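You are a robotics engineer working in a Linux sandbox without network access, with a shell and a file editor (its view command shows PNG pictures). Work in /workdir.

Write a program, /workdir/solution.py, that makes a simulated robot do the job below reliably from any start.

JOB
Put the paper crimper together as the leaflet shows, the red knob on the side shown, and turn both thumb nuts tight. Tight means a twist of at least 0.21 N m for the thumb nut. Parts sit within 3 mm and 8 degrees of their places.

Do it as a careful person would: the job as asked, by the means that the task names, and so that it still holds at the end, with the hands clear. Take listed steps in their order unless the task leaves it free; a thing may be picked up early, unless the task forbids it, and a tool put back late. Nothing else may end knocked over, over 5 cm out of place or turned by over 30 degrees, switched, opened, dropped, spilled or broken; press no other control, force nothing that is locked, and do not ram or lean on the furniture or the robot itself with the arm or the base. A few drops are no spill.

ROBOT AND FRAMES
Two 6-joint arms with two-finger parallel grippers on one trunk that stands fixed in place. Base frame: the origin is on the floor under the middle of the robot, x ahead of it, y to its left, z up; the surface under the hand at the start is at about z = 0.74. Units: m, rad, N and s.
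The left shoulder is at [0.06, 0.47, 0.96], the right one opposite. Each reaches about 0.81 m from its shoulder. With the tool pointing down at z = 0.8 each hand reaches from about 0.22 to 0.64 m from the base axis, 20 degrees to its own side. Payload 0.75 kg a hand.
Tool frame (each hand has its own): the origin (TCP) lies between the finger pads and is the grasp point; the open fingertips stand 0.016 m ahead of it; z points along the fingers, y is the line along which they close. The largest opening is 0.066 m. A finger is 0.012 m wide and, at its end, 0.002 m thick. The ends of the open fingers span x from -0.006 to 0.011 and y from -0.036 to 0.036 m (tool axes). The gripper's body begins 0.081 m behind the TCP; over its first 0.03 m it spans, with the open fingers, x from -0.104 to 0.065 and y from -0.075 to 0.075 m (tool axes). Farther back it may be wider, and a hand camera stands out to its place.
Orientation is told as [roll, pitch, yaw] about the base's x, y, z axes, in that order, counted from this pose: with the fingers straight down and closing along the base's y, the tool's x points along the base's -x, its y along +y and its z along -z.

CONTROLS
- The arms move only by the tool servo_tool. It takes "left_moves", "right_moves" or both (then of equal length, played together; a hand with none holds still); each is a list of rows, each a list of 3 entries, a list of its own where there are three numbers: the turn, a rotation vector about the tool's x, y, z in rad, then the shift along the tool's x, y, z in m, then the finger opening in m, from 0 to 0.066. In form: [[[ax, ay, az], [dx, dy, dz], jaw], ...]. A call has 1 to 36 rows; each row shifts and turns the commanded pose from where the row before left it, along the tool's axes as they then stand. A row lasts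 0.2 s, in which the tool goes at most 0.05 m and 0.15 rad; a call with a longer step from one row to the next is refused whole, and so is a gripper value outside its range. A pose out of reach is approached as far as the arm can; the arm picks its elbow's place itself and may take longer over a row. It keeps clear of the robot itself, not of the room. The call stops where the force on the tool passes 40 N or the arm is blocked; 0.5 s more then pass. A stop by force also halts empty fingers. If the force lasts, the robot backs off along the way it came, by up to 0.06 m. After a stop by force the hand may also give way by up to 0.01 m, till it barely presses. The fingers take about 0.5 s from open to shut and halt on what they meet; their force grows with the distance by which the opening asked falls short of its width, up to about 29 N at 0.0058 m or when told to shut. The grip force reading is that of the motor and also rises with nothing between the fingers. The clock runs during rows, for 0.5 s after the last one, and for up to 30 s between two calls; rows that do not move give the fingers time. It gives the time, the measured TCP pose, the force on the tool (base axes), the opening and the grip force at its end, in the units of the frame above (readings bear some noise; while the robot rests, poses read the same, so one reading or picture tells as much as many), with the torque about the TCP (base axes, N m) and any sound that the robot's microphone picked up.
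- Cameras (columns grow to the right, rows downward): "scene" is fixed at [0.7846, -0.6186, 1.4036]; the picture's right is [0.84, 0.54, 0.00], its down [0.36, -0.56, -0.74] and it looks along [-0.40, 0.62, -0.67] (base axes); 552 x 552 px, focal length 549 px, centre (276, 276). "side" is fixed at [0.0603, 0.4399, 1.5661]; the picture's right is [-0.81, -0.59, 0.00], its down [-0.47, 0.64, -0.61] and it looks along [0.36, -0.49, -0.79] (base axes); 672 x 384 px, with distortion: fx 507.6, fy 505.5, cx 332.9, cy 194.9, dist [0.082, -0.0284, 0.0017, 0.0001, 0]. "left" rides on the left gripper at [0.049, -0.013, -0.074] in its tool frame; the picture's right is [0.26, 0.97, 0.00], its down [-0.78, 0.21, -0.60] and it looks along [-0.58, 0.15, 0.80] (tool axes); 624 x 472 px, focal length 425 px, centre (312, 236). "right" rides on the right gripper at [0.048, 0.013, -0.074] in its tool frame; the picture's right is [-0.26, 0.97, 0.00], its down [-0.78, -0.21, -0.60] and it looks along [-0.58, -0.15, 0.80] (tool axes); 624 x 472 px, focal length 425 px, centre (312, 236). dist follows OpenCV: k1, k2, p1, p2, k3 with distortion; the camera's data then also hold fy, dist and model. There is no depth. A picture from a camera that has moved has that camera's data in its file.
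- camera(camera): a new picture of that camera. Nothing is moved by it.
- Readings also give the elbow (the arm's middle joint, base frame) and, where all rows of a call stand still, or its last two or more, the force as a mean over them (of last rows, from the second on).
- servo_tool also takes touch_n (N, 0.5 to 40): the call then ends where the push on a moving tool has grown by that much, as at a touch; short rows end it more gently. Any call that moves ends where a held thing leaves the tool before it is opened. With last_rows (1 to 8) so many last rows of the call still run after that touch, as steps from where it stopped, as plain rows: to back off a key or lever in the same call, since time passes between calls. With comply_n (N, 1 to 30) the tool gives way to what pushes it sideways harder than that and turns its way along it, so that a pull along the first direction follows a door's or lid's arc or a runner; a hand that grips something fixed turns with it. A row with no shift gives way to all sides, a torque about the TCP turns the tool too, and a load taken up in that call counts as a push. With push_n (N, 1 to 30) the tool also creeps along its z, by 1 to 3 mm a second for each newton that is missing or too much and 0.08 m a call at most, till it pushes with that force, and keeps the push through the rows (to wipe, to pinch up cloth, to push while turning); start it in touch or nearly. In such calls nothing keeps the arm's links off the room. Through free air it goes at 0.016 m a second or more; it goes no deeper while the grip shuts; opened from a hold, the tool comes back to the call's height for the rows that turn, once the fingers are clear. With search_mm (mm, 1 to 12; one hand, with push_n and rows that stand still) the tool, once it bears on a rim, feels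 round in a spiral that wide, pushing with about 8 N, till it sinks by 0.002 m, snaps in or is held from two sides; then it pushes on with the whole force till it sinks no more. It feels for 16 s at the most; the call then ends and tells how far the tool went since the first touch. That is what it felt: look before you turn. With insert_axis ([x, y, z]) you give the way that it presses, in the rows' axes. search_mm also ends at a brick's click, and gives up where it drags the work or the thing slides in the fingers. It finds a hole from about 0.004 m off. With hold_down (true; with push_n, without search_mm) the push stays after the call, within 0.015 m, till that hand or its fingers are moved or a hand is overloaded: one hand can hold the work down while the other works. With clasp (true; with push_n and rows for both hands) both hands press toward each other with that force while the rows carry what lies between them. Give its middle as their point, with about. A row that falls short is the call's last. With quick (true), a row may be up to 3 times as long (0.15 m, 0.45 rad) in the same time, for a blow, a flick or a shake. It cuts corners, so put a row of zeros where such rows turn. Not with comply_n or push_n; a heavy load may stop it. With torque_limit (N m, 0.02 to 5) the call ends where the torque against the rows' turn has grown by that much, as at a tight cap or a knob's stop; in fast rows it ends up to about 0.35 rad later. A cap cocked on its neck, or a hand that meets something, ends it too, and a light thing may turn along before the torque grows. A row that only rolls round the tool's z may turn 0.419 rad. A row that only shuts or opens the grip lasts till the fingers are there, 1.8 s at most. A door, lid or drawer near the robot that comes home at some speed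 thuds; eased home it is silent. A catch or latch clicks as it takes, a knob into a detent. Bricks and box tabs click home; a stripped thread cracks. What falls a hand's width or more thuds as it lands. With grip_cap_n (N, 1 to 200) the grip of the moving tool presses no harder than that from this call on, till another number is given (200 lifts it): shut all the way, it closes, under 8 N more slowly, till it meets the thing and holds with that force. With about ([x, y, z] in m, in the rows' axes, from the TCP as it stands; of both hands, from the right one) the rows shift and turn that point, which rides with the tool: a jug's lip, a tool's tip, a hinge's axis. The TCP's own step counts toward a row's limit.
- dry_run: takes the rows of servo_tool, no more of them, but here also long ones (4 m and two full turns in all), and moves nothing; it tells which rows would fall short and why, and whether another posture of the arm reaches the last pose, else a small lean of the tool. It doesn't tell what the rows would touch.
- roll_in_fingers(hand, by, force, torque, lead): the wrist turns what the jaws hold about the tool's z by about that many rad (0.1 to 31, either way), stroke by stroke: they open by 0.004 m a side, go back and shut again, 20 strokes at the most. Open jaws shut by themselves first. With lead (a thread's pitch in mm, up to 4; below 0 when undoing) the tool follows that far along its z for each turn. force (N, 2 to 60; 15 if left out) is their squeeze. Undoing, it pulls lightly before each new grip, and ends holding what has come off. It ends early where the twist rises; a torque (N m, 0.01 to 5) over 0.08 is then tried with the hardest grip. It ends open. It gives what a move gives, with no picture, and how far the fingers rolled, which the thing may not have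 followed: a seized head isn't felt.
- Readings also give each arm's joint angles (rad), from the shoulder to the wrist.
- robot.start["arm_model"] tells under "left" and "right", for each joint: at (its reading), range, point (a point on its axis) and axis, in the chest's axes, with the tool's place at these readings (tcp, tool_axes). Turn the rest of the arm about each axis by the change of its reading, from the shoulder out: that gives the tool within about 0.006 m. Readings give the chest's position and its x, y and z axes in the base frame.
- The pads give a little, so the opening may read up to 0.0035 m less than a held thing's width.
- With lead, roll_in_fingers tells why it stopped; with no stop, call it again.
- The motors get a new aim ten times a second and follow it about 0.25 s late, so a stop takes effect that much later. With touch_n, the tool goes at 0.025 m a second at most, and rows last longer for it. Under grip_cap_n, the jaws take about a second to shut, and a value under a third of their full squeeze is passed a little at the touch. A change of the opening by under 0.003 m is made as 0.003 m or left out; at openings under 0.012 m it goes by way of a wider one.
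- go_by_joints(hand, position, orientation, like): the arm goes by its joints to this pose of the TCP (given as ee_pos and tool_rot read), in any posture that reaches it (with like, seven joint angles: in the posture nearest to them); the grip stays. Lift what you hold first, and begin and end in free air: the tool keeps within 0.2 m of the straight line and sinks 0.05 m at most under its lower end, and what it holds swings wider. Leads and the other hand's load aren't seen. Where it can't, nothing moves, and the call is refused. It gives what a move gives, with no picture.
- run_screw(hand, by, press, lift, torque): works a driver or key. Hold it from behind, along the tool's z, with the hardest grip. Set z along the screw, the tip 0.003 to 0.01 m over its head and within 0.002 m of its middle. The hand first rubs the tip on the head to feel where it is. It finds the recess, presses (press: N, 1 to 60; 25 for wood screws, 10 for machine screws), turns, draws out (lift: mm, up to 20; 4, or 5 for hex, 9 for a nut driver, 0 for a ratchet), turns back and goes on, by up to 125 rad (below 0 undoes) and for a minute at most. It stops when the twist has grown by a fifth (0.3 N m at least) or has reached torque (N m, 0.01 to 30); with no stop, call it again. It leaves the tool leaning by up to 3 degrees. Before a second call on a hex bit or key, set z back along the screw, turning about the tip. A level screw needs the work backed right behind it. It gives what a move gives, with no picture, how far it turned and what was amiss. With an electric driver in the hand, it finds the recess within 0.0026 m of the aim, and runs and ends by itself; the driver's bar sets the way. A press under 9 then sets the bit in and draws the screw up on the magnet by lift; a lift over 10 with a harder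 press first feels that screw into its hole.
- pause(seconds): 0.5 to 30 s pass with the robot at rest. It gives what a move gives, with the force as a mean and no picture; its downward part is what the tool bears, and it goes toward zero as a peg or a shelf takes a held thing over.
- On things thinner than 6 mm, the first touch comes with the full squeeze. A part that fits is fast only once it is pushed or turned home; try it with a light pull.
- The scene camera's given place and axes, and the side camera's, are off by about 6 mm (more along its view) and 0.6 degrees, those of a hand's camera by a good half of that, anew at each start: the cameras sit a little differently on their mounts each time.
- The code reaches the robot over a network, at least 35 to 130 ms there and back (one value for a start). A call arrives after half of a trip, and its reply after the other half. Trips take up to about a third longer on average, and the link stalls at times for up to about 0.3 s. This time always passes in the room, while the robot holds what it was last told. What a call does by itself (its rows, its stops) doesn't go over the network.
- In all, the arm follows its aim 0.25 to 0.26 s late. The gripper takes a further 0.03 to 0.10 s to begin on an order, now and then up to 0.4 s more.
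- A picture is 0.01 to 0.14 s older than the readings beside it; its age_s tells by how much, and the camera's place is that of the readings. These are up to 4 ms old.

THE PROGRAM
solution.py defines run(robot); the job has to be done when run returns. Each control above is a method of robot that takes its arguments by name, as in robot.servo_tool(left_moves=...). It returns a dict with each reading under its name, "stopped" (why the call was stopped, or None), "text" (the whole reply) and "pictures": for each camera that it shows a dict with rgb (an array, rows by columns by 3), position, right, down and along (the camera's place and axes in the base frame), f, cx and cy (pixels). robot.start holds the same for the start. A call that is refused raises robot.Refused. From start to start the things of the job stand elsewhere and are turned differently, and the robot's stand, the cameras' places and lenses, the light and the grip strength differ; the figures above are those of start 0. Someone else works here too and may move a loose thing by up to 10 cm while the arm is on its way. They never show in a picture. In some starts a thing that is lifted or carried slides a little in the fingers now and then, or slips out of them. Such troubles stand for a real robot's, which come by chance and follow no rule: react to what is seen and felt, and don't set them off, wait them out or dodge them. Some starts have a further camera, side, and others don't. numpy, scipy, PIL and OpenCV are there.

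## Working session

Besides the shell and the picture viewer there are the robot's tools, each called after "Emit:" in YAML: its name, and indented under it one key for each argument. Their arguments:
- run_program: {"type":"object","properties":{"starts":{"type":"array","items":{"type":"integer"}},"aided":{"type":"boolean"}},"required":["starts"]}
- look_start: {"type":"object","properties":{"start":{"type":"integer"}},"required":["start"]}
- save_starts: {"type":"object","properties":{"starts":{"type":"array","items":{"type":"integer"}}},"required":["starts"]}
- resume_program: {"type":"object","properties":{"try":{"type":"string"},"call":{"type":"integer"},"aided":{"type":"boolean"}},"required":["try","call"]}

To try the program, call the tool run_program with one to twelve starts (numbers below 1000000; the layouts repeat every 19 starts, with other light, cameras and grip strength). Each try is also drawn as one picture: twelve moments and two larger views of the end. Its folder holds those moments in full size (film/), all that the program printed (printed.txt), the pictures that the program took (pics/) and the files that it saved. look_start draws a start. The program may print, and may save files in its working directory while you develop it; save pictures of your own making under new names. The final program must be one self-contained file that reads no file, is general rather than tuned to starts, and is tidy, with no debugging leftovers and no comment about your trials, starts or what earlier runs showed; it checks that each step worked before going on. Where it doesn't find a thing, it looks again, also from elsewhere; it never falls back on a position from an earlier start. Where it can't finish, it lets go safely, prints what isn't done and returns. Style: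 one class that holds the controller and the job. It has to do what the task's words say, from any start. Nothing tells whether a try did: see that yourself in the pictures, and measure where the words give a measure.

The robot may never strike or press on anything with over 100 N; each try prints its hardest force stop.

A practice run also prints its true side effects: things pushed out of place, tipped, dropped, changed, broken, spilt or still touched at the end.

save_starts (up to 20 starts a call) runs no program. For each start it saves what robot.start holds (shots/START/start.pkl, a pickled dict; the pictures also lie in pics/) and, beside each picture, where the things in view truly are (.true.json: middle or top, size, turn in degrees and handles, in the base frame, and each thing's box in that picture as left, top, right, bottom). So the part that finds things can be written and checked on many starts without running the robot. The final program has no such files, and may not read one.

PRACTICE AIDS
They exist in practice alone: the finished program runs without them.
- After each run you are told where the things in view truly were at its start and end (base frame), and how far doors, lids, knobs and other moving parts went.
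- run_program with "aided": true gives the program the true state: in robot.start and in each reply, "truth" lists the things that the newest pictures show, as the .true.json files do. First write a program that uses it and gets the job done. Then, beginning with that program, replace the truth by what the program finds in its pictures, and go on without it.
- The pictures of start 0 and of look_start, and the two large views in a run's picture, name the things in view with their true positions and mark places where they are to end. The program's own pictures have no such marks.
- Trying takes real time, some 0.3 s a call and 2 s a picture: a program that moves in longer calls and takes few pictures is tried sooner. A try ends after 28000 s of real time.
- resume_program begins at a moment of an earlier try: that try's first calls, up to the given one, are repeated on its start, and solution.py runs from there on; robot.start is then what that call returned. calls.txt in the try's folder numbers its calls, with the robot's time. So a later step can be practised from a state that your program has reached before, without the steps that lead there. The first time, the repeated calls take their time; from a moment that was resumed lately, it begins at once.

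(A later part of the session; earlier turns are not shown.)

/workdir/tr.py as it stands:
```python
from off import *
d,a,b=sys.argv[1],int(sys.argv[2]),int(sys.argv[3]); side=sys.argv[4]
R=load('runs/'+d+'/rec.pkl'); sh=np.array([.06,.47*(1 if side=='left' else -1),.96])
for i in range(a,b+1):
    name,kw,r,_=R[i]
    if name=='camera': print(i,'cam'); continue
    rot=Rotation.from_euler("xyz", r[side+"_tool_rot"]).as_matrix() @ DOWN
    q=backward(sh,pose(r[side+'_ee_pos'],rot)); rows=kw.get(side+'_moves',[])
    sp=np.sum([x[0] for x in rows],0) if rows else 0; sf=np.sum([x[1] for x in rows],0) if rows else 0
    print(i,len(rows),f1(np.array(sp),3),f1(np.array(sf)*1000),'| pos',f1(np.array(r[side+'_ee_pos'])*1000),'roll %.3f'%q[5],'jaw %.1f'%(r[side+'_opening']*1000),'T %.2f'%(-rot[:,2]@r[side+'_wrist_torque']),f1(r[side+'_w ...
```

View /workdir/v/a.png

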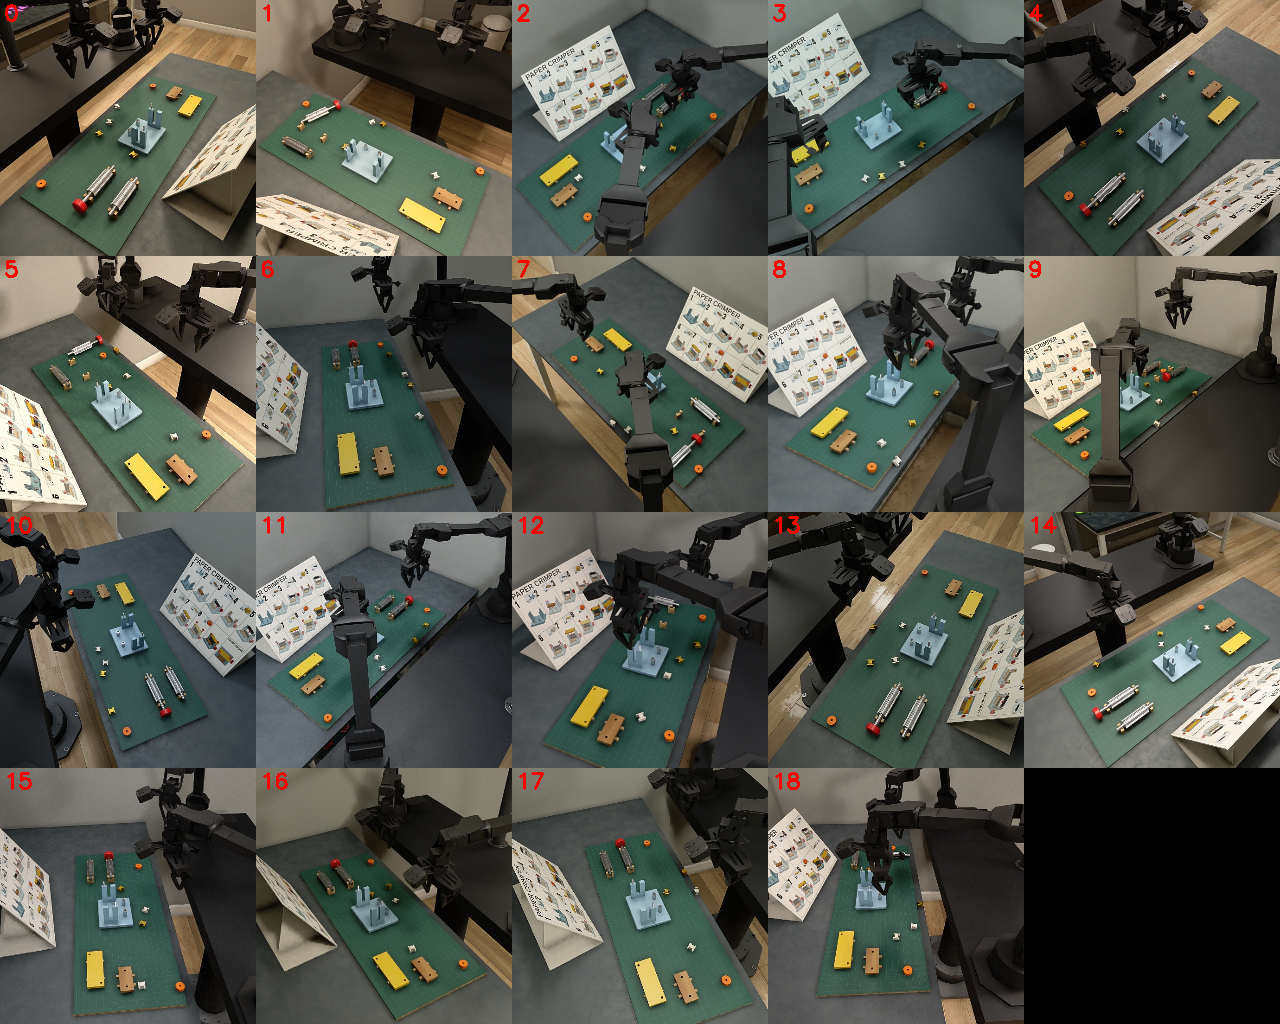

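```bash
cd /workdir && cat > solution.py <<'E'
import numpy as np
def run(robot):
    robot.go_by_joints(hand="right", position=[0.24,-0.42,1.0], orientation=[0,0,0])
    robot.go_by_joints(hand="left", position=[0.40,0.06,1.06], orientation=[0,-0.55,0])
    robot.camera(camera="left")
    robot.go_by_joints(hand="left", position=[0.40,-0.03,1.10], orientation=[0,-0.35,0])
    robot.camera(camera="left")
E
```

```text
(no output)
```

Emit:
run_program:
  starts: [0]

```text
start 0: the program crashed; ended at 3 s after 4 calls; force stops 0; side effects: none; picture: runs/041_start0/film.png
truly, at the start (base frame, m): roller with red knob middle [0.469, -0.3, 0.777], turned -90.0 degrees; plain roller middle [0.554, -0.285, 0.777], turned -90.0 degrees; brass spacer block middle [0.328, -0.103, 0.758], turned -23.0 degrees; nylon pressure block middle [0.289, 0.073, 0.757], turned 144.0 degrees; brass spacer block middle [0.49, -0.126, 0.758], turned -10.0 degrees; nylon pressure block middle [0.32, -0.025, 0.757], turned -65.0 degrees; crimper bridge middle [0.55, 0.235, 0.761], turned -90.0 degrees; feed plate middle [0.455, 0.285, 0.762], turned -90.0 degrees; thumb nut middle [0.346, 0.287, 0.756], turned -79.0 degrees; thumb nut middle [0.312, -0.375, 0.756], turned 123.0 degrees; crimper frame middle [0.468, -0.025, 0.808], turned -90.0 degrees; crimper project board middle [0.45, -0.025, 0.759], turned -90.0 degrees
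truly, at the end (base frame, m): roller with red knob middle [0.469, -0.3, 0.777], turned -90.0 degrees; plain roller middle [0.554, -0.285, 0.777], turned -90.0 degrees; brass spacer block middle [0.328, -0.103, 0.758], turned -23.0 degrees; nylon pressure block middle [0.289, 0.073, 0.757], turned 144.0 degrees; brass spacer block middle [0.49, -0.126, 0.758], turned -10.0 degrees; nylon pressure block middle [0.32, -0.025, 0.757], turned -65.0 degrees; crimper bridge middle [0.55, 0.235, 0.761], turned -90.0 degrees; feed plate middle [0.455, 0.285, 0.762], turned -90.0 degrees; thumb nut middle [0.346, 0.287, 0.756], turned -79.0 degrees; thumb nut middle [0.312, -0.375, 0.756], turned 123.0 degrees; crimper frame middle [0.468, -0.025, 0.808], turned -90.0 degrees; crimper project board middle [0.45, -0.025, 0.759], turned -90.0 degrees; crimper leaflet middle [0.766, -0.025, 0.873], turned -98.0 degrees
Traceback (most recent call last):
  File "solution.py", line 6, in run
    robot.go_by_joints(hand="left", position=[0.40,-0.03,1.10], orientation=[0,-0.35,0])
    ~~~~~~~~~~~~~~~~~~^^^^^^^^^^^^^^^^^^^^^^^^^^^^^^^^^^^^^^^^^^^^^^^^^^^^^^^^^^^^^^^^^^
Refused: it found no way there; nothing moved
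```

```bash
cd /workdir && ls runs/041_start0/pics; cp runs/041_start0/pics/003_left.png v/a.png
```

```text
000_left.json
000_left.png
000_right.json
000_right.png
000_scene.json
000_scene.png
000_side.json
000_side.png
003_left.json
003_left.png
```

View /workdir/v/a.png

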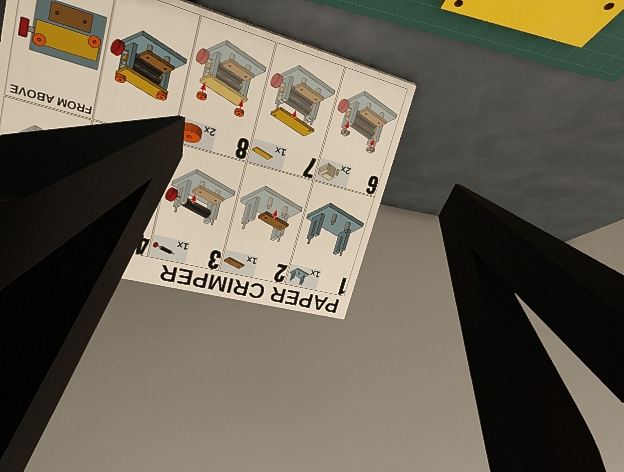

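```bash
cd /workdir && cat > solution.py <<'E'
def run(robot):
    robot.go_by_joints(hand="right", position=[0.24,-0.42,1.0], orientation=[0,0,0])
    robot.go_by_joints(hand="left", position=[0.38,0.08,1.05], orientation=[0,-0.5,-0.25])
    robot.camera(camera="left")
E
```

```text
(no output)
```

Emit:
run_program:
  starts: [1,5,13,14,15,16,17,6,4]

```text
start 1: the program ran to its end; ended at 3 s after 3 calls; force stops 0; side effects: none; picture: runs/042_start1/film.png
truly, at the start (base frame, m): roller with red knob middle [0.472, -0.322, 0.767], turned 153.0 degrees; plain roller middle [0.654, -0.285, 0.777], turned -90.0 degrees; brass spacer block middle [0.387, -0.065, 0.758], turned -99.0 degrees; nylon pressure block middle [0.4, -0.11, 0.757], turned -36.0 degrees; brass spacer block middle [0.557, -0.132, 0.758], turned 15.0 degrees; nylon pressure block middle [0.495, 0.215, 0.757], turned -131.0 degrees; crimper bridge middle [0.65, 0.235, 0.761], turned -90.0 degrees; feed plate middle [0.555, 0.285, 0.762], turned -90.0 degrees; thumb nut middle [0.398, 0.347, 0.756], turned -178.0 degrees; thumb nut middle [0.459, -0.414, 0.756], turned -117.0 degrees; crimper frame middle [0.568, -0.025, 0.808], turned -90.0 degrees; crimper project board middle [0.55, -0.025, 0.759], turned -90.0 degrees
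truly, at the end (base frame, m): roller with red knob middle [0.472, -0.322, 0.767], turned 153.0 degrees; plain roller middle [0.654, -0.285, 0.777], turned -90.0 degrees; brass spacer block middle [0.387, -0.065, 0.758], turned -99.0 degrees; nylon pressure block middle [0.4, -0.11, 0.757], turned -36.0 degrees; brass spacer block middle [0.557, -0.132, 0.758], turned 15.0 degrees; nylon pressure block middle [0.495, 0.215, 0.757], turned -131.0 degrees; crimper bridge middle [0.65, 0.235, 0.761], turned -90.0 degrees; feed plate middle [0.555, 0.285, 0.762], turned -90.0 degrees; thumb nut middle [0.398, 0.347, 0.756], turned -178.0 degrees; thumb nut middle [0.459, -0.414, 0.756], turned -117.0 degrees; crimper frame middle [0.568, -0.025, 0.808], turned -90.0 degrees; crimper project board middle [0.55, -0.025, 0.759], turned -90.0 degrees

start 5: the program ran to its end; ended at 3 s after 3 calls; force stops 0; side effects: none; picture: runs/042_start5/film.png
truly, at the start (base frame, m): roller with red knob middle [0.424, -0.347, 0.767], turned 179.0 degrees; plain roller middle [0.604, -0.235, 0.777], turned -90.0 degrees; brass spacer block middle [0.314, -0.255, 0.751], turned -69.0 degrees; nylon pressure block middle [0.439, 0.239, 0.757], turned -26.0 degrees; brass spacer block middle [0.48, -0.077, 0.758], turned -23.0 degrees; nylon pressure block middle [0.383, -0.085, 0.757], turned -83.0 degrees; crimper bridge middle [0.6, 0.285, 0.761], turned -90.0 degrees; feed plate middle [0.505, 0.335, 0.762], turned -90.0 degrees; thumb nut middle [0.35, 0.3, 0.756], turned -39.0 degrees; thumb nut middle [0.387, -0.252, 0.756], turned -72.0 degrees; crimper frame middle [0.518, 0.025, 0.808], turned -90.0 degrees; crimper project board middle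 [0.5, 0.025, 0.759], turned -90.0 degrees
truly, at the end (base frame, m): roller with red knob middle [0.424, -0.347, 0.767], turned 179.0 degrees; plain roller middle [0.604, -0.235, 0.777], turned -90.0 degrees; brass spacer block middle [0.314, -0.255, 0.751], turned -69.0 degrees; nylon pressure block middle [0.439, 0.239, 0.757], turned -26.0 degrees; brass spacer block middle [0.48, -0.077, 0.758], turned -23.0 degrees; nylon pressure block middle [0.383, -0.085, 0.757], turned -83.0 degrees; crimper bridge middle [0.6, 0.285, 0.761], turned -90.0 degrees; feed plate middle [0.505, 0.335, 0.762], turned -90.0 degrees; thumb nut middle [0.35, 0.3, 0.756], turned -39.0 degrees; thumb nut middle [0.387, -0.252, 0.756], turned -72.0 degrees; crimper frame middle [0.518, 0.025, 0.808], turned -90.0 degrees; crimper project board middle [0.5, 0.025, 0.759], turned -90.0 degrees

start 13: the program ran to its end; ended at 3 s after 3 calls; force stops 0; side effects: none; picture: runs/042_start13/film.png
truly, at the start (base frame, m): roller with red knob middle [0.519, -0.25, 0.777], turned -90.0 degrees; plain roller middle [0.604, -0.235, 0.777], turned -90.0 degrees; brass spacer block middle [0.317, 0.004, 0.751], turned -86.0 degrees; nylon pressure block middle [0.459, -0.086, 0.757], turned 131.0 degrees; brass spacer block middle [0.39, -0.136, 0.758], turned 119.0 degrees; nylon pressure block middle [0.411, 0.06, 0.757], turned -98.0 degrees; crimper bridge middle [0.6, 0.285, 0.761], turned -90.0 degrees; feed plate middle [0.505, 0.335, 0.762], turned -90.0 degrees; thumb nut middle [0.358, 0.366, 0.756], turned 123.0 degrees; thumb nut middle [0.394, -0.361, 0.756], turned 143.0 degrees; crimper frame middle [0.518, 0.025, 0.808], turned -90.0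 degrees; crimper project board middle [0.5, 0.025, 0.759], turned -90.0 degrees
truly, at the end (base frame, m): roller with red knob middle [0.519, -0.25, 0.777], turned -90.0 degrees; plain roller middle [0.604, -0.235, 0.777], turned -90.0 degrees; brass spacer block middle [0.317, 0.004, 0.751], turned -86.0 degrees; nylon pressure block middle [0.459, -0.086, 0.757], turned 131.0 degrees; brass spacer block middle [0.39, -0.136, 0.758], turned 119.0 degrees; nylon pressure block middle [0.411, 0.06, 0.757], turned -98.0 degrees; crimper bridge middle [0.6, 0.285, 0.761], turned -90.0 degrees; feed plate middle [0.505, 0.335, 0.762], turned -90.0 degrees; thumb nut middle [0.358, 0.366, 0.756], turned 123.0 degrees; thumb nut middle [0.394, -0.361, 0.756], turned 143.0 degrees; crimper frame middle [0.518, 0.025, 0.808], turned -90.0 degrees; crimper project board middle [0.5, 0.025, 0.759], turned -90.0 degrees

start 14: the program ran to its end; ended at 3 s after 3 calls; force stops 0; side effects: none; picture: runs/042_start14/film.png
truly, at the start (base frame, m): roller with red knob middle [0.519, -0.25, 0.777], turned -90.0 degrees; plain roller middle [0.604, -0.235, 0.777], turned -90.0 degrees; brass spacer block middle [0.362, 0.069, 0.758], turned -134.0 degrees; nylon pressure block middle [0.461, 0.257, 0.757], turned 144.0 degrees; brass spacer block middle [0.333, -0.231, 0.758], turned 36.0 degrees; nylon pressure block middle [0.411, 0.035, 0.757], turned -45.0 degrees; crimper bridge middle [0.6, 0.285, 0.761], turned -90.0 degrees; feed plate middle [0.505, 0.335, 0.762], turned -90.0 degrees; thumb nut middle [0.351, 0.334, 0.756], turned 69.0 degrees; thumb nut middle [0.43, -0.303, 0.756], turned -95.0 degrees; crimper frame middle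 [0.517, 0.025, 0.808], turned -90.0 degrees; crimper project board middle [0.5, 0.025, 0.759], turned -90.0 degrees
truly, at the end (base frame, m): roller with red knob middle [0.519, -0.25, 0.777], turned -90.0 degrees; plain roller middle [0.604, -0.235, 0.777], turned -90.0 degrees; brass spacer block middle [0.362, 0.069, 0.758], turned -134.0 degrees; nylon pressure block middle [0.461, 0.257, 0.757], turned 144.0 degrees; brass spacer block middle [0.333, -0.231, 0.758], turned 36.0 degrees; nylon pressure block middle [0.411, 0.035, 0.757], turned -45.0 degrees; crimper bridge middle [0.6, 0.285, 0.761], turned -90.0 degrees; feed plate middle [0.505, 0.335, 0.762], turned -90.0 degrees; thumb nut middle [0.351, 0.334, 0.756], turned 69.0 degrees; thumb nut middle [0.43, -0.303, 0.756], turned -95.0 degrees; crimper frame middle [0.517, 0.025, 0.808], turned -90.0 degrees; crimper project board middle [0.5, 0.025, 0.759], turned -90.0 degrees

start 15: the program ran to its end; ended at 4 s after 3 calls; force stops 0; side effects: none; picture: runs/042_start15/film.png
truly, at the start (base frame, m): roller with red knob middle [0.469, -0.3, 0.777], turned -90.0 degrees; plain roller middle [0.554, -0.285, 0.777], turned -90.0 degrees; brass spacer block middle [0.37, 0.047, 0.758], turned 152.0 degrees; nylon pressure block middle [0.349, -0.028, 0.757], turned -121.0 degrees; brass spacer block middle [0.433, -0.161, 0.758], turned -141.0 degrees; nylon pressure block middle [0.408, 0.31, 0.757], turned 178.0 degrees; crimper bridge middle [0.55, 0.235, 0.761], turned -90.0 degrees; feed plate middle [0.455, 0.285, 0.762], turned -90.0 degrees; thumb nut middle [0.291, 0.328, 0.756], turned -149.0 degrees; thumb nut middle [0.341, -0.308, 0.756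], turned -54.0 degrees; crimper frame middle [0.468, -0.025, 0.808], turned -90.0 degrees; crimper project board middle [0.45, -0.025, 0.759], turned -90.0 degrees
truly, at the end (base frame, m): roller with red knob middle [0.469, -0.3, 0.777], turned -90.0 degrees; plain roller middle [0.554, -0.285, 0.777], turned -90.0 degrees; brass spacer block middle [0.37, 0.047, 0.758], turned 152.0 degrees; nylon pressure block middle [0.349, -0.028, 0.757], turned -121.0 degrees; brass spacer block middle [0.433, -0.161, 0.758], turned -141.0 degrees; nylon pressure block middle [0.408, 0.31, 0.757], turned 178.0 degrees; crimper bridge middle [0.55, 0.235, 0.761], turned -90.0 degrees; feed plate middle [0.455, 0.285, 0.762], turned -90.0 degrees; thumb nut middle [0.291, 0.328, 0.756], turned -149.0 degrees; thumb nut middle [0.341, -0.308, 0.756], turned -54.0 degrees; crimper frame middle [0.468, -0.025, 0.808], turned -90.0 degrees; crimper project board middle [0.45, -0.025, 0.759], turned -90.0 degrees

start 16: the program ran to its end; ended at 4 s after 3 calls; force stops 0; side effects: none; picture: runs/042_start16/film.png
truly, at the start (base frame, m): roller with red knob middle [0.469, -0.2, 0.777], turned -90.0 degrees; plain roller middle [0.554, -0.185, 0.777], turned -90.0 degrees; brass spacer block middle [0.423, -0.035, 0.758], turned 136.0 degrees; nylon pressure block middle [0.439, 0.289, 0.757], turned -12.0 degrees; brass spacer block middle [0.333, -0.048, 0.758], turned 135.0 degrees; nylon pressure block middle [0.357, 0.047, 0.757], turned -154.0 degrees; crimper bridge middle [0.55, 0.335, 0.761], turned -90.0 degrees; feed plate middle [0.455, 0.385, 0.762], turned -90.0 degrees; thumb nut middle [0.332, 0.427, 0.756], turned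 61.0 degrees; thumb nut middle [0.312, -0.245, 0.756], turned -18.0 degrees; crimper frame middle [0.468, 0.075, 0.808], turned -90.0 degrees; crimper project board middle [0.45, 0.075, 0.759], turned -90.0 degrees; crimper leaflet middle [0.76, -0.055, 0.873], turned -86.0 degrees
truly, at the end (base frame, m): roller with red knob middle [0.469, -0.2, 0.777], turned -90.0 degrees; plain roller middle [0.554, -0.185, 0.777], turned -90.0 degrees; brass spacer block middle [0.423, -0.035, 0.758], turned 136.0 degrees; nylon pressure block middle [0.439, 0.289, 0.757], turned -12.0 degrees; brass spacer block middle [0.333, -0.048, 0.758], turned 135.0 degrees; nylon pressure block middle [0.357, 0.047, 0.757], turned -154.0 degrees; crimper bridge middle [0.55, 0.335, 0.761], turned -90.0 degrees; feed plate middle [0.455, 0.385, 0.762], turned -90.0 degrees; thumb nut middle [0.332, 0.427, 0.756], turned 61.0 degrees; thumb nut middle [0.312, -0.245, 0.756], turned -18.0 degrees; crimper frame middle [0.468, 0.075, 0.808], turned -90.0 degrees; crimper project board middle [0.45, 0.075, 0.759], turned -90.0 degrees

start 17: the program ran to its end; ended at 3 s after 3 calls; force stops 0; side effects: none; picture: runs/042_start17/film.png
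truly, at the start (base frame, m): roller with red knob middle [0.519, -0.2, 0.777], turned -90.0 degrees; plain roller middle [0.604, -0.185, 0.777], turned -90.0 degrees; brass spacer block middle [0.314, -0.053, 0.751], turned 111.0 degrees; nylon pressure block middle [0.311, 0.054, 0.751], turned 78.0 degrees; brass spacer block middle [0.425, 0.027, 0.758], turned 58.0 degrees; nylon pressure block middle [0.432, 0.269, 0.757], turned -54.0 degrees; crimper bridge middle [0.6, 0.335, 0.761], turned -90.0 degrees; feed plate middle [0.505, 0.385, 0.762], turned -90.0 degrees; thumb nut middle [0.381, 0.405, 0.756], turned -107.0 degrees; thumb nut middle [0.403, -0.26, 0.756], turned 20.0 degrees; crimper frame middle [0.518, 0.075, 0.808], turned -90.0 degrees; crimper project board middle [0.5, 0.075, 0.759], turned -90.0 degrees
truly, at the end (base frame, m): roller with red knob middle [0.519, -0.2, 0.777], turned -90.0 degrees; plain roller middle [0.604, -0.185, 0.777], turned -90.0 degrees; brass spacer block middle [0.314, -0.053, 0.751], turned 111.0 degrees; nylon pressure block middle [0.311, 0.054, 0.751], turned 78.0 degrees; brass spacer block middle [0.425, 0.027, 0.758], turned 58.0 degrees; nylon pressure block middle [0.432, 0.269, 0.757], turned -54.0 degrees; crimper bridge middle [0.6, 0.335, 0.761], turned -90.0 degrees; feed plate middle [0.505, 0.385, 0.762], turned -90.0 degrees; thumb nut middle [0.381, 0.405, 0.756], turned -107.0 degrees; thumb nut middle [0.403, -0.26, 0.756], turned 20.0 degrees; crimper frame middle [0.518, 0.075, 0.808], turned -90.0 degrees; crimper project board middle [0.5, 0.075, 0.759], turned -90.0 degrees

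start 6: the program ran to its end; ended at 3 s after 3 calls; force stops 0; side effects: none; picture: runs/042_start6/film.png
truly, at the start (base frame, m): roller with red knob middle [0.519, -0.3, 0.777], turned -90.0 degrees; plain roller middle [0.604, -0.285, 0.777], turned -90.0 degrees; brass spacer block middle [0.332, -0.039, 0.758], turned -100.0 degrees; nylon pressure block middle [0.334, -0.118, 0.757], turned 180.0 degrees; brass spacer block middle [0.363, -0.282, 0.758], turned -43.0 degrees; nylon pressure block middle [0.349, 0.13, 0.757], turned -60.0 degrees; crimper bridge middle [0.6, 0.235, 0.761], turned -90.0 degrees; feed plate middle [0.505, 0.285, 0.762], turned -90.0 degrees; thumb nut middle [0.353, 0.347, 0.756], turned -125.0 degrees; thumb nut middle [0.385, -0.382, 0.756], turned -8.0 degrees; crimper frame middle [0.518, -0.025, 0.808], turned -90.0 degrees; crimper project board middle [0.5, -0.025, 0.759], turned -90.0 degrees
truly, at the end (base frame, m): roller with red knob middle [0.519, -0.3, 0.777], turned -90.0 degrees; plain roller middle [0.604, -0.285, 0.777], turned -90.0 degrees; brass spacer block middle [0.332, -0.039, 0.758], turned -100.0 degrees; nylon pressure block middle [0.334, -0.118, 0.757], turned 180.0 degrees; brass spacer block middle [0.363, -0.282, 0.758], turned -43.0 degrees; nylon pressure block middle [0.349, 0.13, 0.757], turned -60.0 degrees; crimper bridge middle [0.6, 0.235, 0.761], turned -90.0 degrees; feed plate middle [0.505, 0.285, 0.762], turned -90.0 degrees; thumb nut middle [0.353, 0.347, 0.756], turned -125.0 degrees; thumb nut middle [0.385, -0.382, 0.756], turned -8.0 degrees; crimper frame middle [0.518, -0.025, 0.808], turned -90.0 degrees; crimper project board middle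 [0.5, -0.025, 0.759], turned -90.0 degrees

start 4: the program ran to its end; ended at 4 s after 3 calls; force stops 0; side effects: none; picture: runs/042_start4/film.png
truly, at the start (base frame, m): roller with red knob middle [0.469, -0.2, 0.777], turned -90.0 degrees; plain roller middle [0.554, -0.185, 0.777], turned -90.0 degrees; brass spacer block middle [0.268, -0.132, 0.751], turned -32.0 degrees; nylon pressure block middle [0.267, 0.078, 0.75], turned -52.0 degrees; brass spacer block middle [0.332, -0.009, 0.758], turned -3.0 degrees; nylon pressure block middle [0.333, 0.223, 0.757], turned 93.0 degrees; crimper bridge middle [0.55, 0.335, 0.761], turned -90.0 degrees; feed plate middle [0.455, 0.385, 0.762], turned -90.0 degrees; thumb nut middle [0.335, 0.401, 0.756], turned 71.0 degrees; thumb nut middle [0.39, -0.286, 0.756], turned -94.0 degrees; crimper frame middle [0.467, 0.075, 0.808], turned -90.0 degrees; crimper project board middle [0.45, 0.075, 0.759], turned -90.0 degrees
truly, at the end (base frame, m): roller with red knob middle [0.469, -0.2, 0.777], turned -90.0 degrees; plain roller middle [0.554, -0.185, 0.777], turned -90.0 degrees; brass spacer block middle [0.268, -0.132, 0.751], turned -32.0 degrees; nylon pressure block middle [0.267, 0.078, 0.75], turned -52.0 degrees; brass spacer block middle [0.332, -0.009, 0.758], turned -3.0 degrees; nylon pressure block middle [0.333, 0.223, 0.757], turned 93.0 degrees; crimper bridge middle [0.55, 0.335, 0.761], turned -90.0 degrees; feed plate middle [0.455, 0.385, 0.762], turned -90.0 degrees; thumb nut middle [0.335, 0.401, 0.756], turned 71.0 degrees; thumb nut middle [0.39, -0.286, 0.756], turned -94.0 degrees; crimper frame middle [0.467, 0.075, 0.808], turned -90.0 degrees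; crimper project board middle [0.45, 0.075, 0.759], turned -90.0 degrees
```

```bash
cd /workdir && ./py - <<'E'
import cv2,numpy as np,glob
ref=cv2.imread('runs/042_start6/pics/003_left.png')
sift=cv2.SIFT_create(); up=lambda a:cv2.resize(a,None,fx=2,fy=2,interpolation=cv2.INTER_CUBIC)
ims=[]
for n in (1,4,5,6,13,14,15,16,17):
    a=cv2.imread('runs/042_start%d/pics/003_left.png'%n)[::-1,::-1][150:].copy(); a=cv2.resize(a,(420,217),interpolation=cv2.INTER_AREA); cv2.putText(a,str(n),(4,20),0,.7,(0,0,255),2); ims.append(a)
for n in (2,3,7,8,9,10,11,12,18):
    a=cv2.imread('shots/%d/pics/000_scene.png'%n); w=a.shape[1]; x=int({7:.52,10:.52}.get(n,0)*w); y=int({2:.1,3:.05,7:.15,8:.22,9:.27,10:.22,11:.2,12:.18,18:.2}[n]*w)
    a=cv2.resize(a[y:y+int(.42*w),x:x+int(.48*w)],(300,262)); a=cv2.copyMakeBorder(a,0,0,0,120,0); cv2.putText(a,str(n),(304,20),0,.7,(0,0,255),2); ims.append(a)
cv2.imwrite('v/a.png',np.vstack([np.hstack(ims[i:i+3]) for i in range(0,18,3)]))
E
```

```text
(no output)
```

View /workdir/v/a.png

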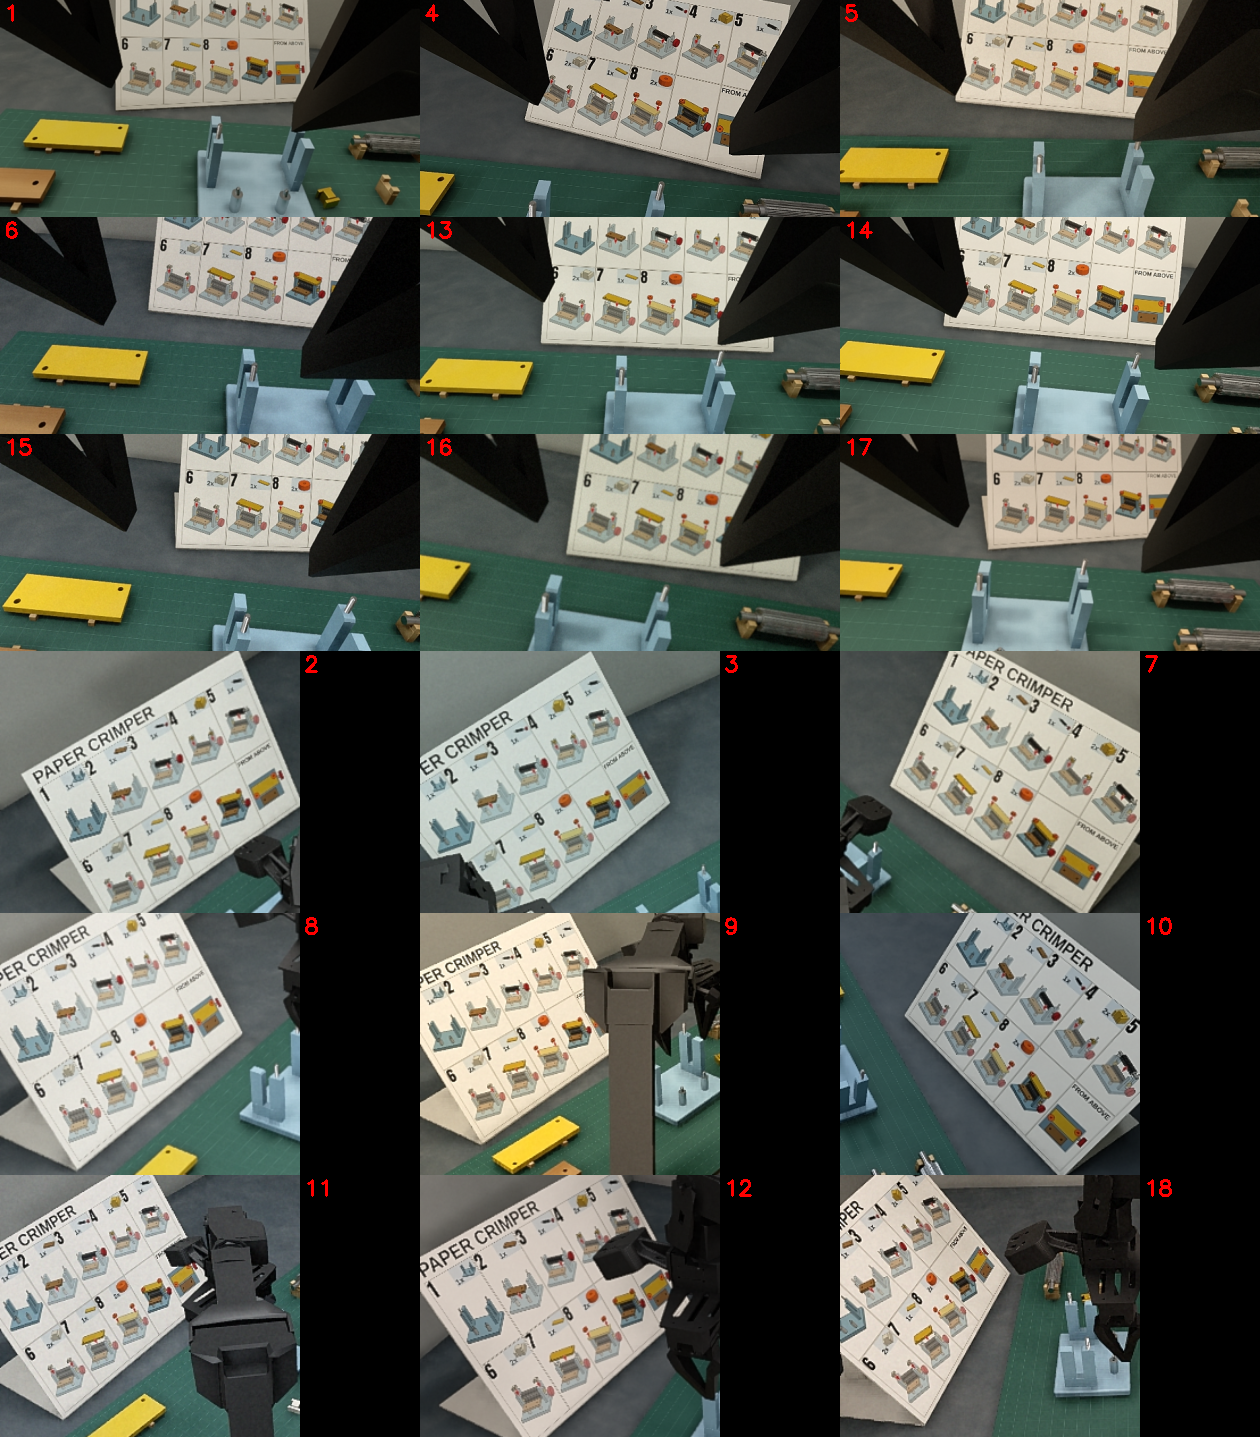

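```bash
cd /workdir && awk '$1>=296 && $1<=372' runs/040_start48/log.txt | grep -v "glide\|travel\|settle\| plan \|hover\|set_jaw" | cut -c1-150; echo; awk '$1>=395 && $1<=428' runs/040_start33/log.txt | cut -c1-130 | tail -32
```

```text
 297   480   let_go l 0.0593 0.0400 -> None 
 298   480    sight_frame  -> m0.77 n166 [-0.6 -0.5 -0.5][0.0 0.0 -0.1] 
 298   480   check_seat bridge.l -> True 
 298   480     fit m0.95 n363 [-0.0 -0.1 0.8][-0.1 1.3 0.2] f0.90 s0.74
 298   480  insert bridge.l [0 0 0] -> True 
 298   480 install bridge.l -> None [448.8 -17.0 -3.2]
 298   480 CHECKPOINT install
 298   480 >install thumb.l
 298   480  >take l thumb.l  
 300   485    relocate thumb.l  -> True [406.2 338.6 757.0][0.0 0.5 -6.1]
 302   487    relocate thumb.l  -> True [406.1 338.7 756.2][0.4 0.5 83.6]
 306   490   inspect l  2.5000 -> True [2.8 0.3 15.8][0.9 -179.7 1.3]
 306   490     fit m0.83 n241 [0.2 0.3 -1.5][0.8 0.3 -0.6] f0.95 s0.96
 306   490  >insert thumb.l [0 0 0]
 308   495    inspect l  1.2000 -> True [2.4 0.2 16.0][-1.1 179.6 -0.2]
 308   495      fit m0.88 n239 [0.3 -0.1 -0.2][-0.7 -0.7 -0.2] f0.99 s0.96
 308   495    sight_frame  -> m0.85 n199 [0.0 0.2 0.7][-0.0 -0.0 0.1] 
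 308   495   line_up thumb.l [0 0 0] -> False 
 308   495   >put_down l
 310   498    inspect l  1.5000 -> True [2.5 0.1 15.7][-1.4 179.2 -0.0]
 310   498      fit m0.95 n241 [-0.1 -0.0 0.2][-0.1 -0.4 -0.2] f0.97 s0.96
 313   502    let_go l 0.0379 0.0500 -> None 
 315   503    relocate thumb.l  -> True [461.2 134.1 755.6][1.1 0.1 119.6]
 315   503   put_down l -> None 
 315   503  insert thumb.l [0 0 0] -> False 
 315   503  >take l thumb.l  
 317   505    relocate thumb.l  -> True [461.0 133.9 755.6][1.3 0.2 119.8]
 319   506    relocate thumb.l  -> True [461.0 134.2 755.3][-0.0 0.5 -60.1]
 323   510   inspect l  2.5000 -> True [2.7 0.1 17.7][-179.9 -0.1 -0.5]
 323   510     fit m0.96 n238 [-0.6 -0.1 -1.1][0.1 0.3 -0.1] f0.97 s0.97
 323   510  >insert thumb.l [0 0 0]
 325   514    inspect l  1.2000 -> True [2.7 0.1 18.0][-179.6 -0.3 -0.0]
 325   514      fit m0.93 n237 [-0.0 0.0 -0.2][0.2 -0.3 -0.1] f0.99 s0.97
 325   514    sight_frame  -> m0.81 n192 [0.0 -0.1 0.4][-0.0 -0.0 0.0] 
 325   514   line_up thumb.l [0 0 0] -> False 
 325   514   >put_down l
 327   517    inspect l  1.5000 -> True [2.7 0.1 17.8][-179.8 -0.3 -0.5]
 327   517      fit m0.96 n238 [0.0 -0.0 0.2][-0.1 0.3 -0.0] f0.97 s0.97
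 330   521    let_go l 0.0380 0.0500 -> None 
 332   522    relocate thumb.l  -> True [431.9 134.8 755.5][-0.2 1.1 -59.7]
 332   522   put_down l -> None 
 332   522  insert thumb.l [0 0 0] -> False 
 332   522  >take l thumb.l  
 334   524    relocate thumb.l  -> True [431.7 134.6 755.3][-0.3 1.5 -59.5]
 336   525    relocate thumb.l  -> True [431.7 134.8 755.0][0.6 0.2 120.7]
 340   529   inspect l  2.5000 -> True [3.0 0.1 16.5][0.4 -179.8 -1.7]
 340   529     fit m0.95 n240 [0.3 0.1 -1.0][-1.1 0.2 -0.3] f0.97 s0.96
 340   529  >insert thumb.l [0 0 0]
 342   532    inspect l  1.2000 -> True [2.9 0.0 16.8][0.6 -179.5 -2.3]
 342   532      fit m0.93 n238 [0.1 -0.0 -0.3][-0.3 0.3 -0.1] f0.99 s0.96
 342   532    sight_frame  -> m0.90 n188 [0.3 -0.3 0.1][-0.0 -0.0 0.0] 
 345   535   line_up thumb.l [0 0 0] -> True 
 346   536   lower thumb.l [0 0 0] -> True 
 348   539   let_go l 0.0330 0.0400 -> None 
 349   539    sight_frame  -> m0.89 n160 [-0.1 0.2 -0.4][0.0 0.0 -0.0] 
 349   539   check_seat thumb.l -> True 
 349   539     fit m0.92 n229 [-0.0 -0.0 -0.5][0.5 0.6 -0.1] f0.98 s0.94
 349   539  insert thumb.l [0 0 0] -> True 
 349   539 install thumb.l -> None [448.7 -16.9 -3.1]
 349   539 CHECKPOINT tighten
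 349   539 >tighten thumb.l 0.1153
 351   542  sight_frame  -> m0.81 n163 [-0.0 0.0 -0.1][-0.0 0.0 0.1] 
 352   542  sight_nut thumb.l -> True z 115.4 frame [448.9 -17.1 -3.0]
 359   555  orbit l 2.0500 -> True jaw 26.2 T 0.02 z 131.2
 362   564  orbit l -2.0500 -> True jaw 42.1 T -0.03 z 133.5
 363   564  sight_nut thumb.l -> True z 114.1 frame [447.6 -15.9 -3.0]
 367   573  orbit l 2.0500 -> True jaw 25.1 T 0.02 z 131.8
 370   582  orbit l -2.0500 -> True jaw 42.1 T -0.03 z 133.4
 371   582  sight_nut thumb.l -> True z 113.6 frame [446.4 -15.5 -3.0]

 412   688    wiggle r [459 -72 880] 0.0050 0.0010 -> True [-1.9 0.3 -7.7][-0.4 0.3 0.0]
 413   694    wiggle r [459 -72 880] 0.0070 0.0025 -> True [-2.6 1.1 -7.7][-0.5 0.5 -0.1]
 413   694   lower thumb.r [0 0 0] -> False 
 414   695   glide r [459 -72 901] -> True [-0.1 -0.4 1.4][0.2 -0.3 -0.1]
 415   697    travel r [446 -104 921] -> True [-1.1 -0.3 1.2][0.2 0.2 0.0]
 416   697    inspect r  1.2000 -> True [3.2 0.1 14.6][179.8 0.5 -1.7]
 416   697      fit m0.53 n257 [-0.1 -0.1 0.2][0.0 -0.6 -0.0] f0.97 s0.96
 416   697    sight_frame  -> None 
 416   697    sight_frame  -> None 
 417   699    travel r [427 -58 921] -> True [-1.1 -0.1 -0.8][-0.0 -0.2 -0.1]
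 418   699    inspect r  1.2000 -> True [2.6 -0.1 16.0][-179.6 0.1 1.2]
 418   699      fit m0.89 n254 [-0.7 0.2 -1.4][0.6 0.3 0.4] f0.98 s0.96
 418   699    sight_frame  -> m0.85 n213 [-0.2 -0.2 0.2][0.0 -0.0 -0.1] 
 419   700    travel r [458 -72 902] -> True [-1.0 -0.4 1.3][0.2 0.0 -0.1]
 420   701    glide r [458 -72 894] -> True [-0.7 0.4 0.0][0.3 -0.1 -0.0]
 420   701    settle r [458 -72 893] 0.0008 -> True [-0.7 0.4 -1.0][0.3 -0.1 -0.0]
 420   701   line_up thumb.r [0 0 0] -> True 
 421   703    glide r [458 -72 881] -> True [-1.2 -1.0 -7.7][-0.5 -0.0 -0.1]
 422   708    wiggle r [458 -72 881] 0.0030 0.0000 -> True [-2.2 0.6 -6.2][-0.5 0.5 -0.1]
 423   714    wiggle r [458 -72 881] 0.0050 0.0010 -> True [0.6 0.5 0.6][-0.0 0.1 -0.1]
 423   714   lower thumb.r [0 0 0] -> True 
 424   715    set_jaw r 0.0328 -> True 33.1
 425   716    glide r [458 -71 922] -> True [0.6 0.6 -0.5][0.0 -0.0 0.1]
 425   716   let_go r 0.0328 0.0400 -> None 
 426   716    sight_frame  -> m0.66 n158 [-0.2 0.3 -0.4][-0.0 0.0 0.1] 
 426   716   check_seat thumb.r -> True 
 426   716     fit m0.89 n234 [-0.5 -0.6 0.9][-0.1 -0.4 -0.0] f0.97 s0.96
 426   716  insert thumb.r [0 0 0] -> True 
 426   716 install thumb.r -> None [436.8 -12.3 3.2]
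 426   716 CHECKPOINT tighten
 426   716 >tighten thumb.r 0.1153
 428   725  travel r [454 -68 911] -> True [1.4 -0.6 5.9][0.3 -0.4 -0.1]
```

```bash
cd /workdir && for s in 31 48; do grep -B14 -A40 "wrench r -> False" runs/040_start$s/log.txt | grep -v "settle\|travel\|glide" | cut -c1-100 | head -42; echo; done; ./py tr.py runs/040_start31 524 575 right | cut -c1-100
```

```text
 512   864  orbit r 2.0500 -> True jaw 25.2 T 0.08 z 125.2
 514   867  set_jaw r 0.0420 -> True 42.2
 515   874  orbit r -2.0500 -> True jaw 42.2 T -0.03 z 126.9
 516   874  sight_nut thumb.r -> True z 110.3 frame [423.0 -4.0 10.3]
 519   876  set_jaw r 0 -> True 25.8
 520   884  orbit r 2.0500 -> True jaw 25.2 T 0.15 z 124.2
 522   887  set_jaw r 0.0420 -> True 42.2
 523   894  orbit r -2.0500 -> True jaw 42.2 T -0.04 z 125.2
 524   894  sight_nut thumb.r -> True z 109.9 frame [424.0 -4.4 10.3]
 526   896  set_jaw r 0 -> True 26.2
 527   900   !! stopped in row 12 (right hand): the torque grew by the amount asked; the commanded p
 527   900  orbit r 2.0500 -> False jaw 25.2 T -0.05 z 125.0
 557   928  wrench r -> False 
 559   931  set_jaw r 0.0420 -> True 42.2
 560   935  orbit r -2.0500 -> True jaw 42.2 T -0.01 z 123.0
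 561   935  sight_nut thumb.r -> True z 109.5 frame [424.1 -4.6 10.3]
 566   939  set_jaw r 0 -> True 26.2
 567   940   !! stopped in row 4 (right hand): the torque grew by the amount asked; the commanded po
 567   940  orbit r 2.0500 -> False jaw 26.9 T -0.11 z 124.6
 590   963  wrench r -> True 
 592   964  set_jaw r 0.0420 -> True 42.2
 593   964  sight_nut thumb.r -> True z 109.9 frame [423.4 -7.3 10.3]
 594   965   set_jaw r 0.0420 -> True 42.2
 595   966  let_go r 0.0420 0.0400 -> None 
 595   966 tighten thumb.r 0.1153 -> None [423.4 -7.3 10.3]
 595   966 CHECKPOINT tighten
 595   966 >tighten thumb.l 0.1153
 600   977  sight_frame  -> m0.77 n211 [1.4 0.1 -1.0][0.0 0.0 -3.0] 
 601   977  sight_nut thumb.l -> True z 109.8 frame [425.1 -7.2 7.3]
 606   982  set_jaw l 0 -> True 26.9
 607   985   !! stopped in row 7 (left hand): the torque grew by the amount asked; the commanded pos
 607   985  orbit l 2.0500 -> False jaw 25.2 T -0.27 z 125.3
 615   992  wrench l -> True 
 617   994  set_jaw l 0.0420 -> True 42.2
 618   994  sight_nut thumb.l -> True z 109.2 frame [425.0 -6.9 7.3]
 619   995   set_jaw l 0.0420 -> True 42.2
 620   996  let_go l 0.0420 0.0400 -> None 
 620   996 tighten thumb.l 0.1153 -> None [425.0 -6.9 7.3]

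 547   927  orbit r 2.0500 -> True jaw 25.1 T 0.06 z 127.5
 549   929  set_jaw r 0.0420 -> True 42.1
 550   936  orbit r -2.0500 -> True jaw 42.1 T 0.01 z 127.8
 551   936  sight_nut thumb.r -> True z 110.2 frame [449.1 -16.5 -2.1]
 553   938  set_jaw r 0 -> True 26.2
 554   946  orbit r 2.0500 -> True jaw 25.1 T 0.09 z 128.1
 556   947  set_jaw r 0.0420 -> True 42.1
 557   954  orbit r -2.0500 -> True jaw 42.1 T -0.02 z 128.1
 558   954  sight_nut thumb.r -> True z 109.4 frame [449.5 -16.5 -2.1]
 562   958  set_jaw r 0 -> True 26.2
 563   967   !! stopped in row 28 (right hand): the torque grew by the amount asked; the commanded p
 563   967  orbit r 2.0500 -> False jaw 25.1 T -0.27 z 124.1
 593   997  wrench r -> False 
 595   998  set_jaw r 0.0420 -> True 42.1
 596  1006  orbit r -2.0500 -> True jaw 42.1 T -0.06 z 123.2
 597  1006  sight_nut thumb.r -> True z 109.2 frame [448.7 -16.9 -2.1]
 602  1011  set_jaw r 0 -> True 26.8
 603  1012   !! stopped in row 3 (right hand): the torque grew by the amount asked; the commanded po
 603  1012  orbit r 2.0500 -> False jaw 27.0 T -0.22 z 128.4
 626  1035  wrench r -> True 
 628  1037  set_jaw r 0.0420 -> True 42.1
 629  1037  sight_nut thumb.r -> True z 109.1 frame [448.8 -17.6 -2.1]
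 630  1038   set_jaw r 0.0420 -> True 42.1
 631  1039  let_go r 0.0420 0.0400 -> None 
 631  1039 tighten thumb.r 0.1153 -> None [448.8 -17.6 -2.1]
 631  1039 CHECKPOINT tighten
 631  1039 >tighten thumb.l 0.1153
 636  1049  sight_frame  -> m0.83 n171 [-0.2 0.3 -0.9][0.1 0.1 -1.2] 
 637  1049  sight_nut thumb.l -> True z 109.8 frame [449.3 -17.1 -3.3]
 643  1055  set_jaw l 0 -> True 25.7
 644  1057   !! stopped in row 3 (left hand): the torque grew by the amount asked; the commanded pos
 644  1057  orbit l 2.0500 -> False jaw 25.4 T -0.03 z 127.1
 649  1062  wrench l -> True 
 651  1064  set_jaw l 0.0420 -> True 42.4
 652  1064  sight_nut thumb.l -> True z 110.0 frame [449.7 -17.2 -3.3]
 653  1065   set_jaw l 0.0420 -> True 42.4
 654  1066  let_go l 0.0420 0.0400 -> None 
 654  1066 tighten thumb.l 0.1153 -> None [449.7 -17.2 -3.3]
Traceback (most recent call last):
  File "/workdir/tr.py", line 3, in <module>
    R=load('runs/'+d+'/rec.pkl'); sh=np.array([.06,.47*(1 if side=='left' else -1),.96])
  File "/workdir/rec.py", line 24, in load
    with open(path,'rb') as f:
         ~~~~^^^^^^^^^^^
FileNotFoundError: [Errno 2] No such file or directory: 'runs/runs/040_start31/rec.pkl'
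```

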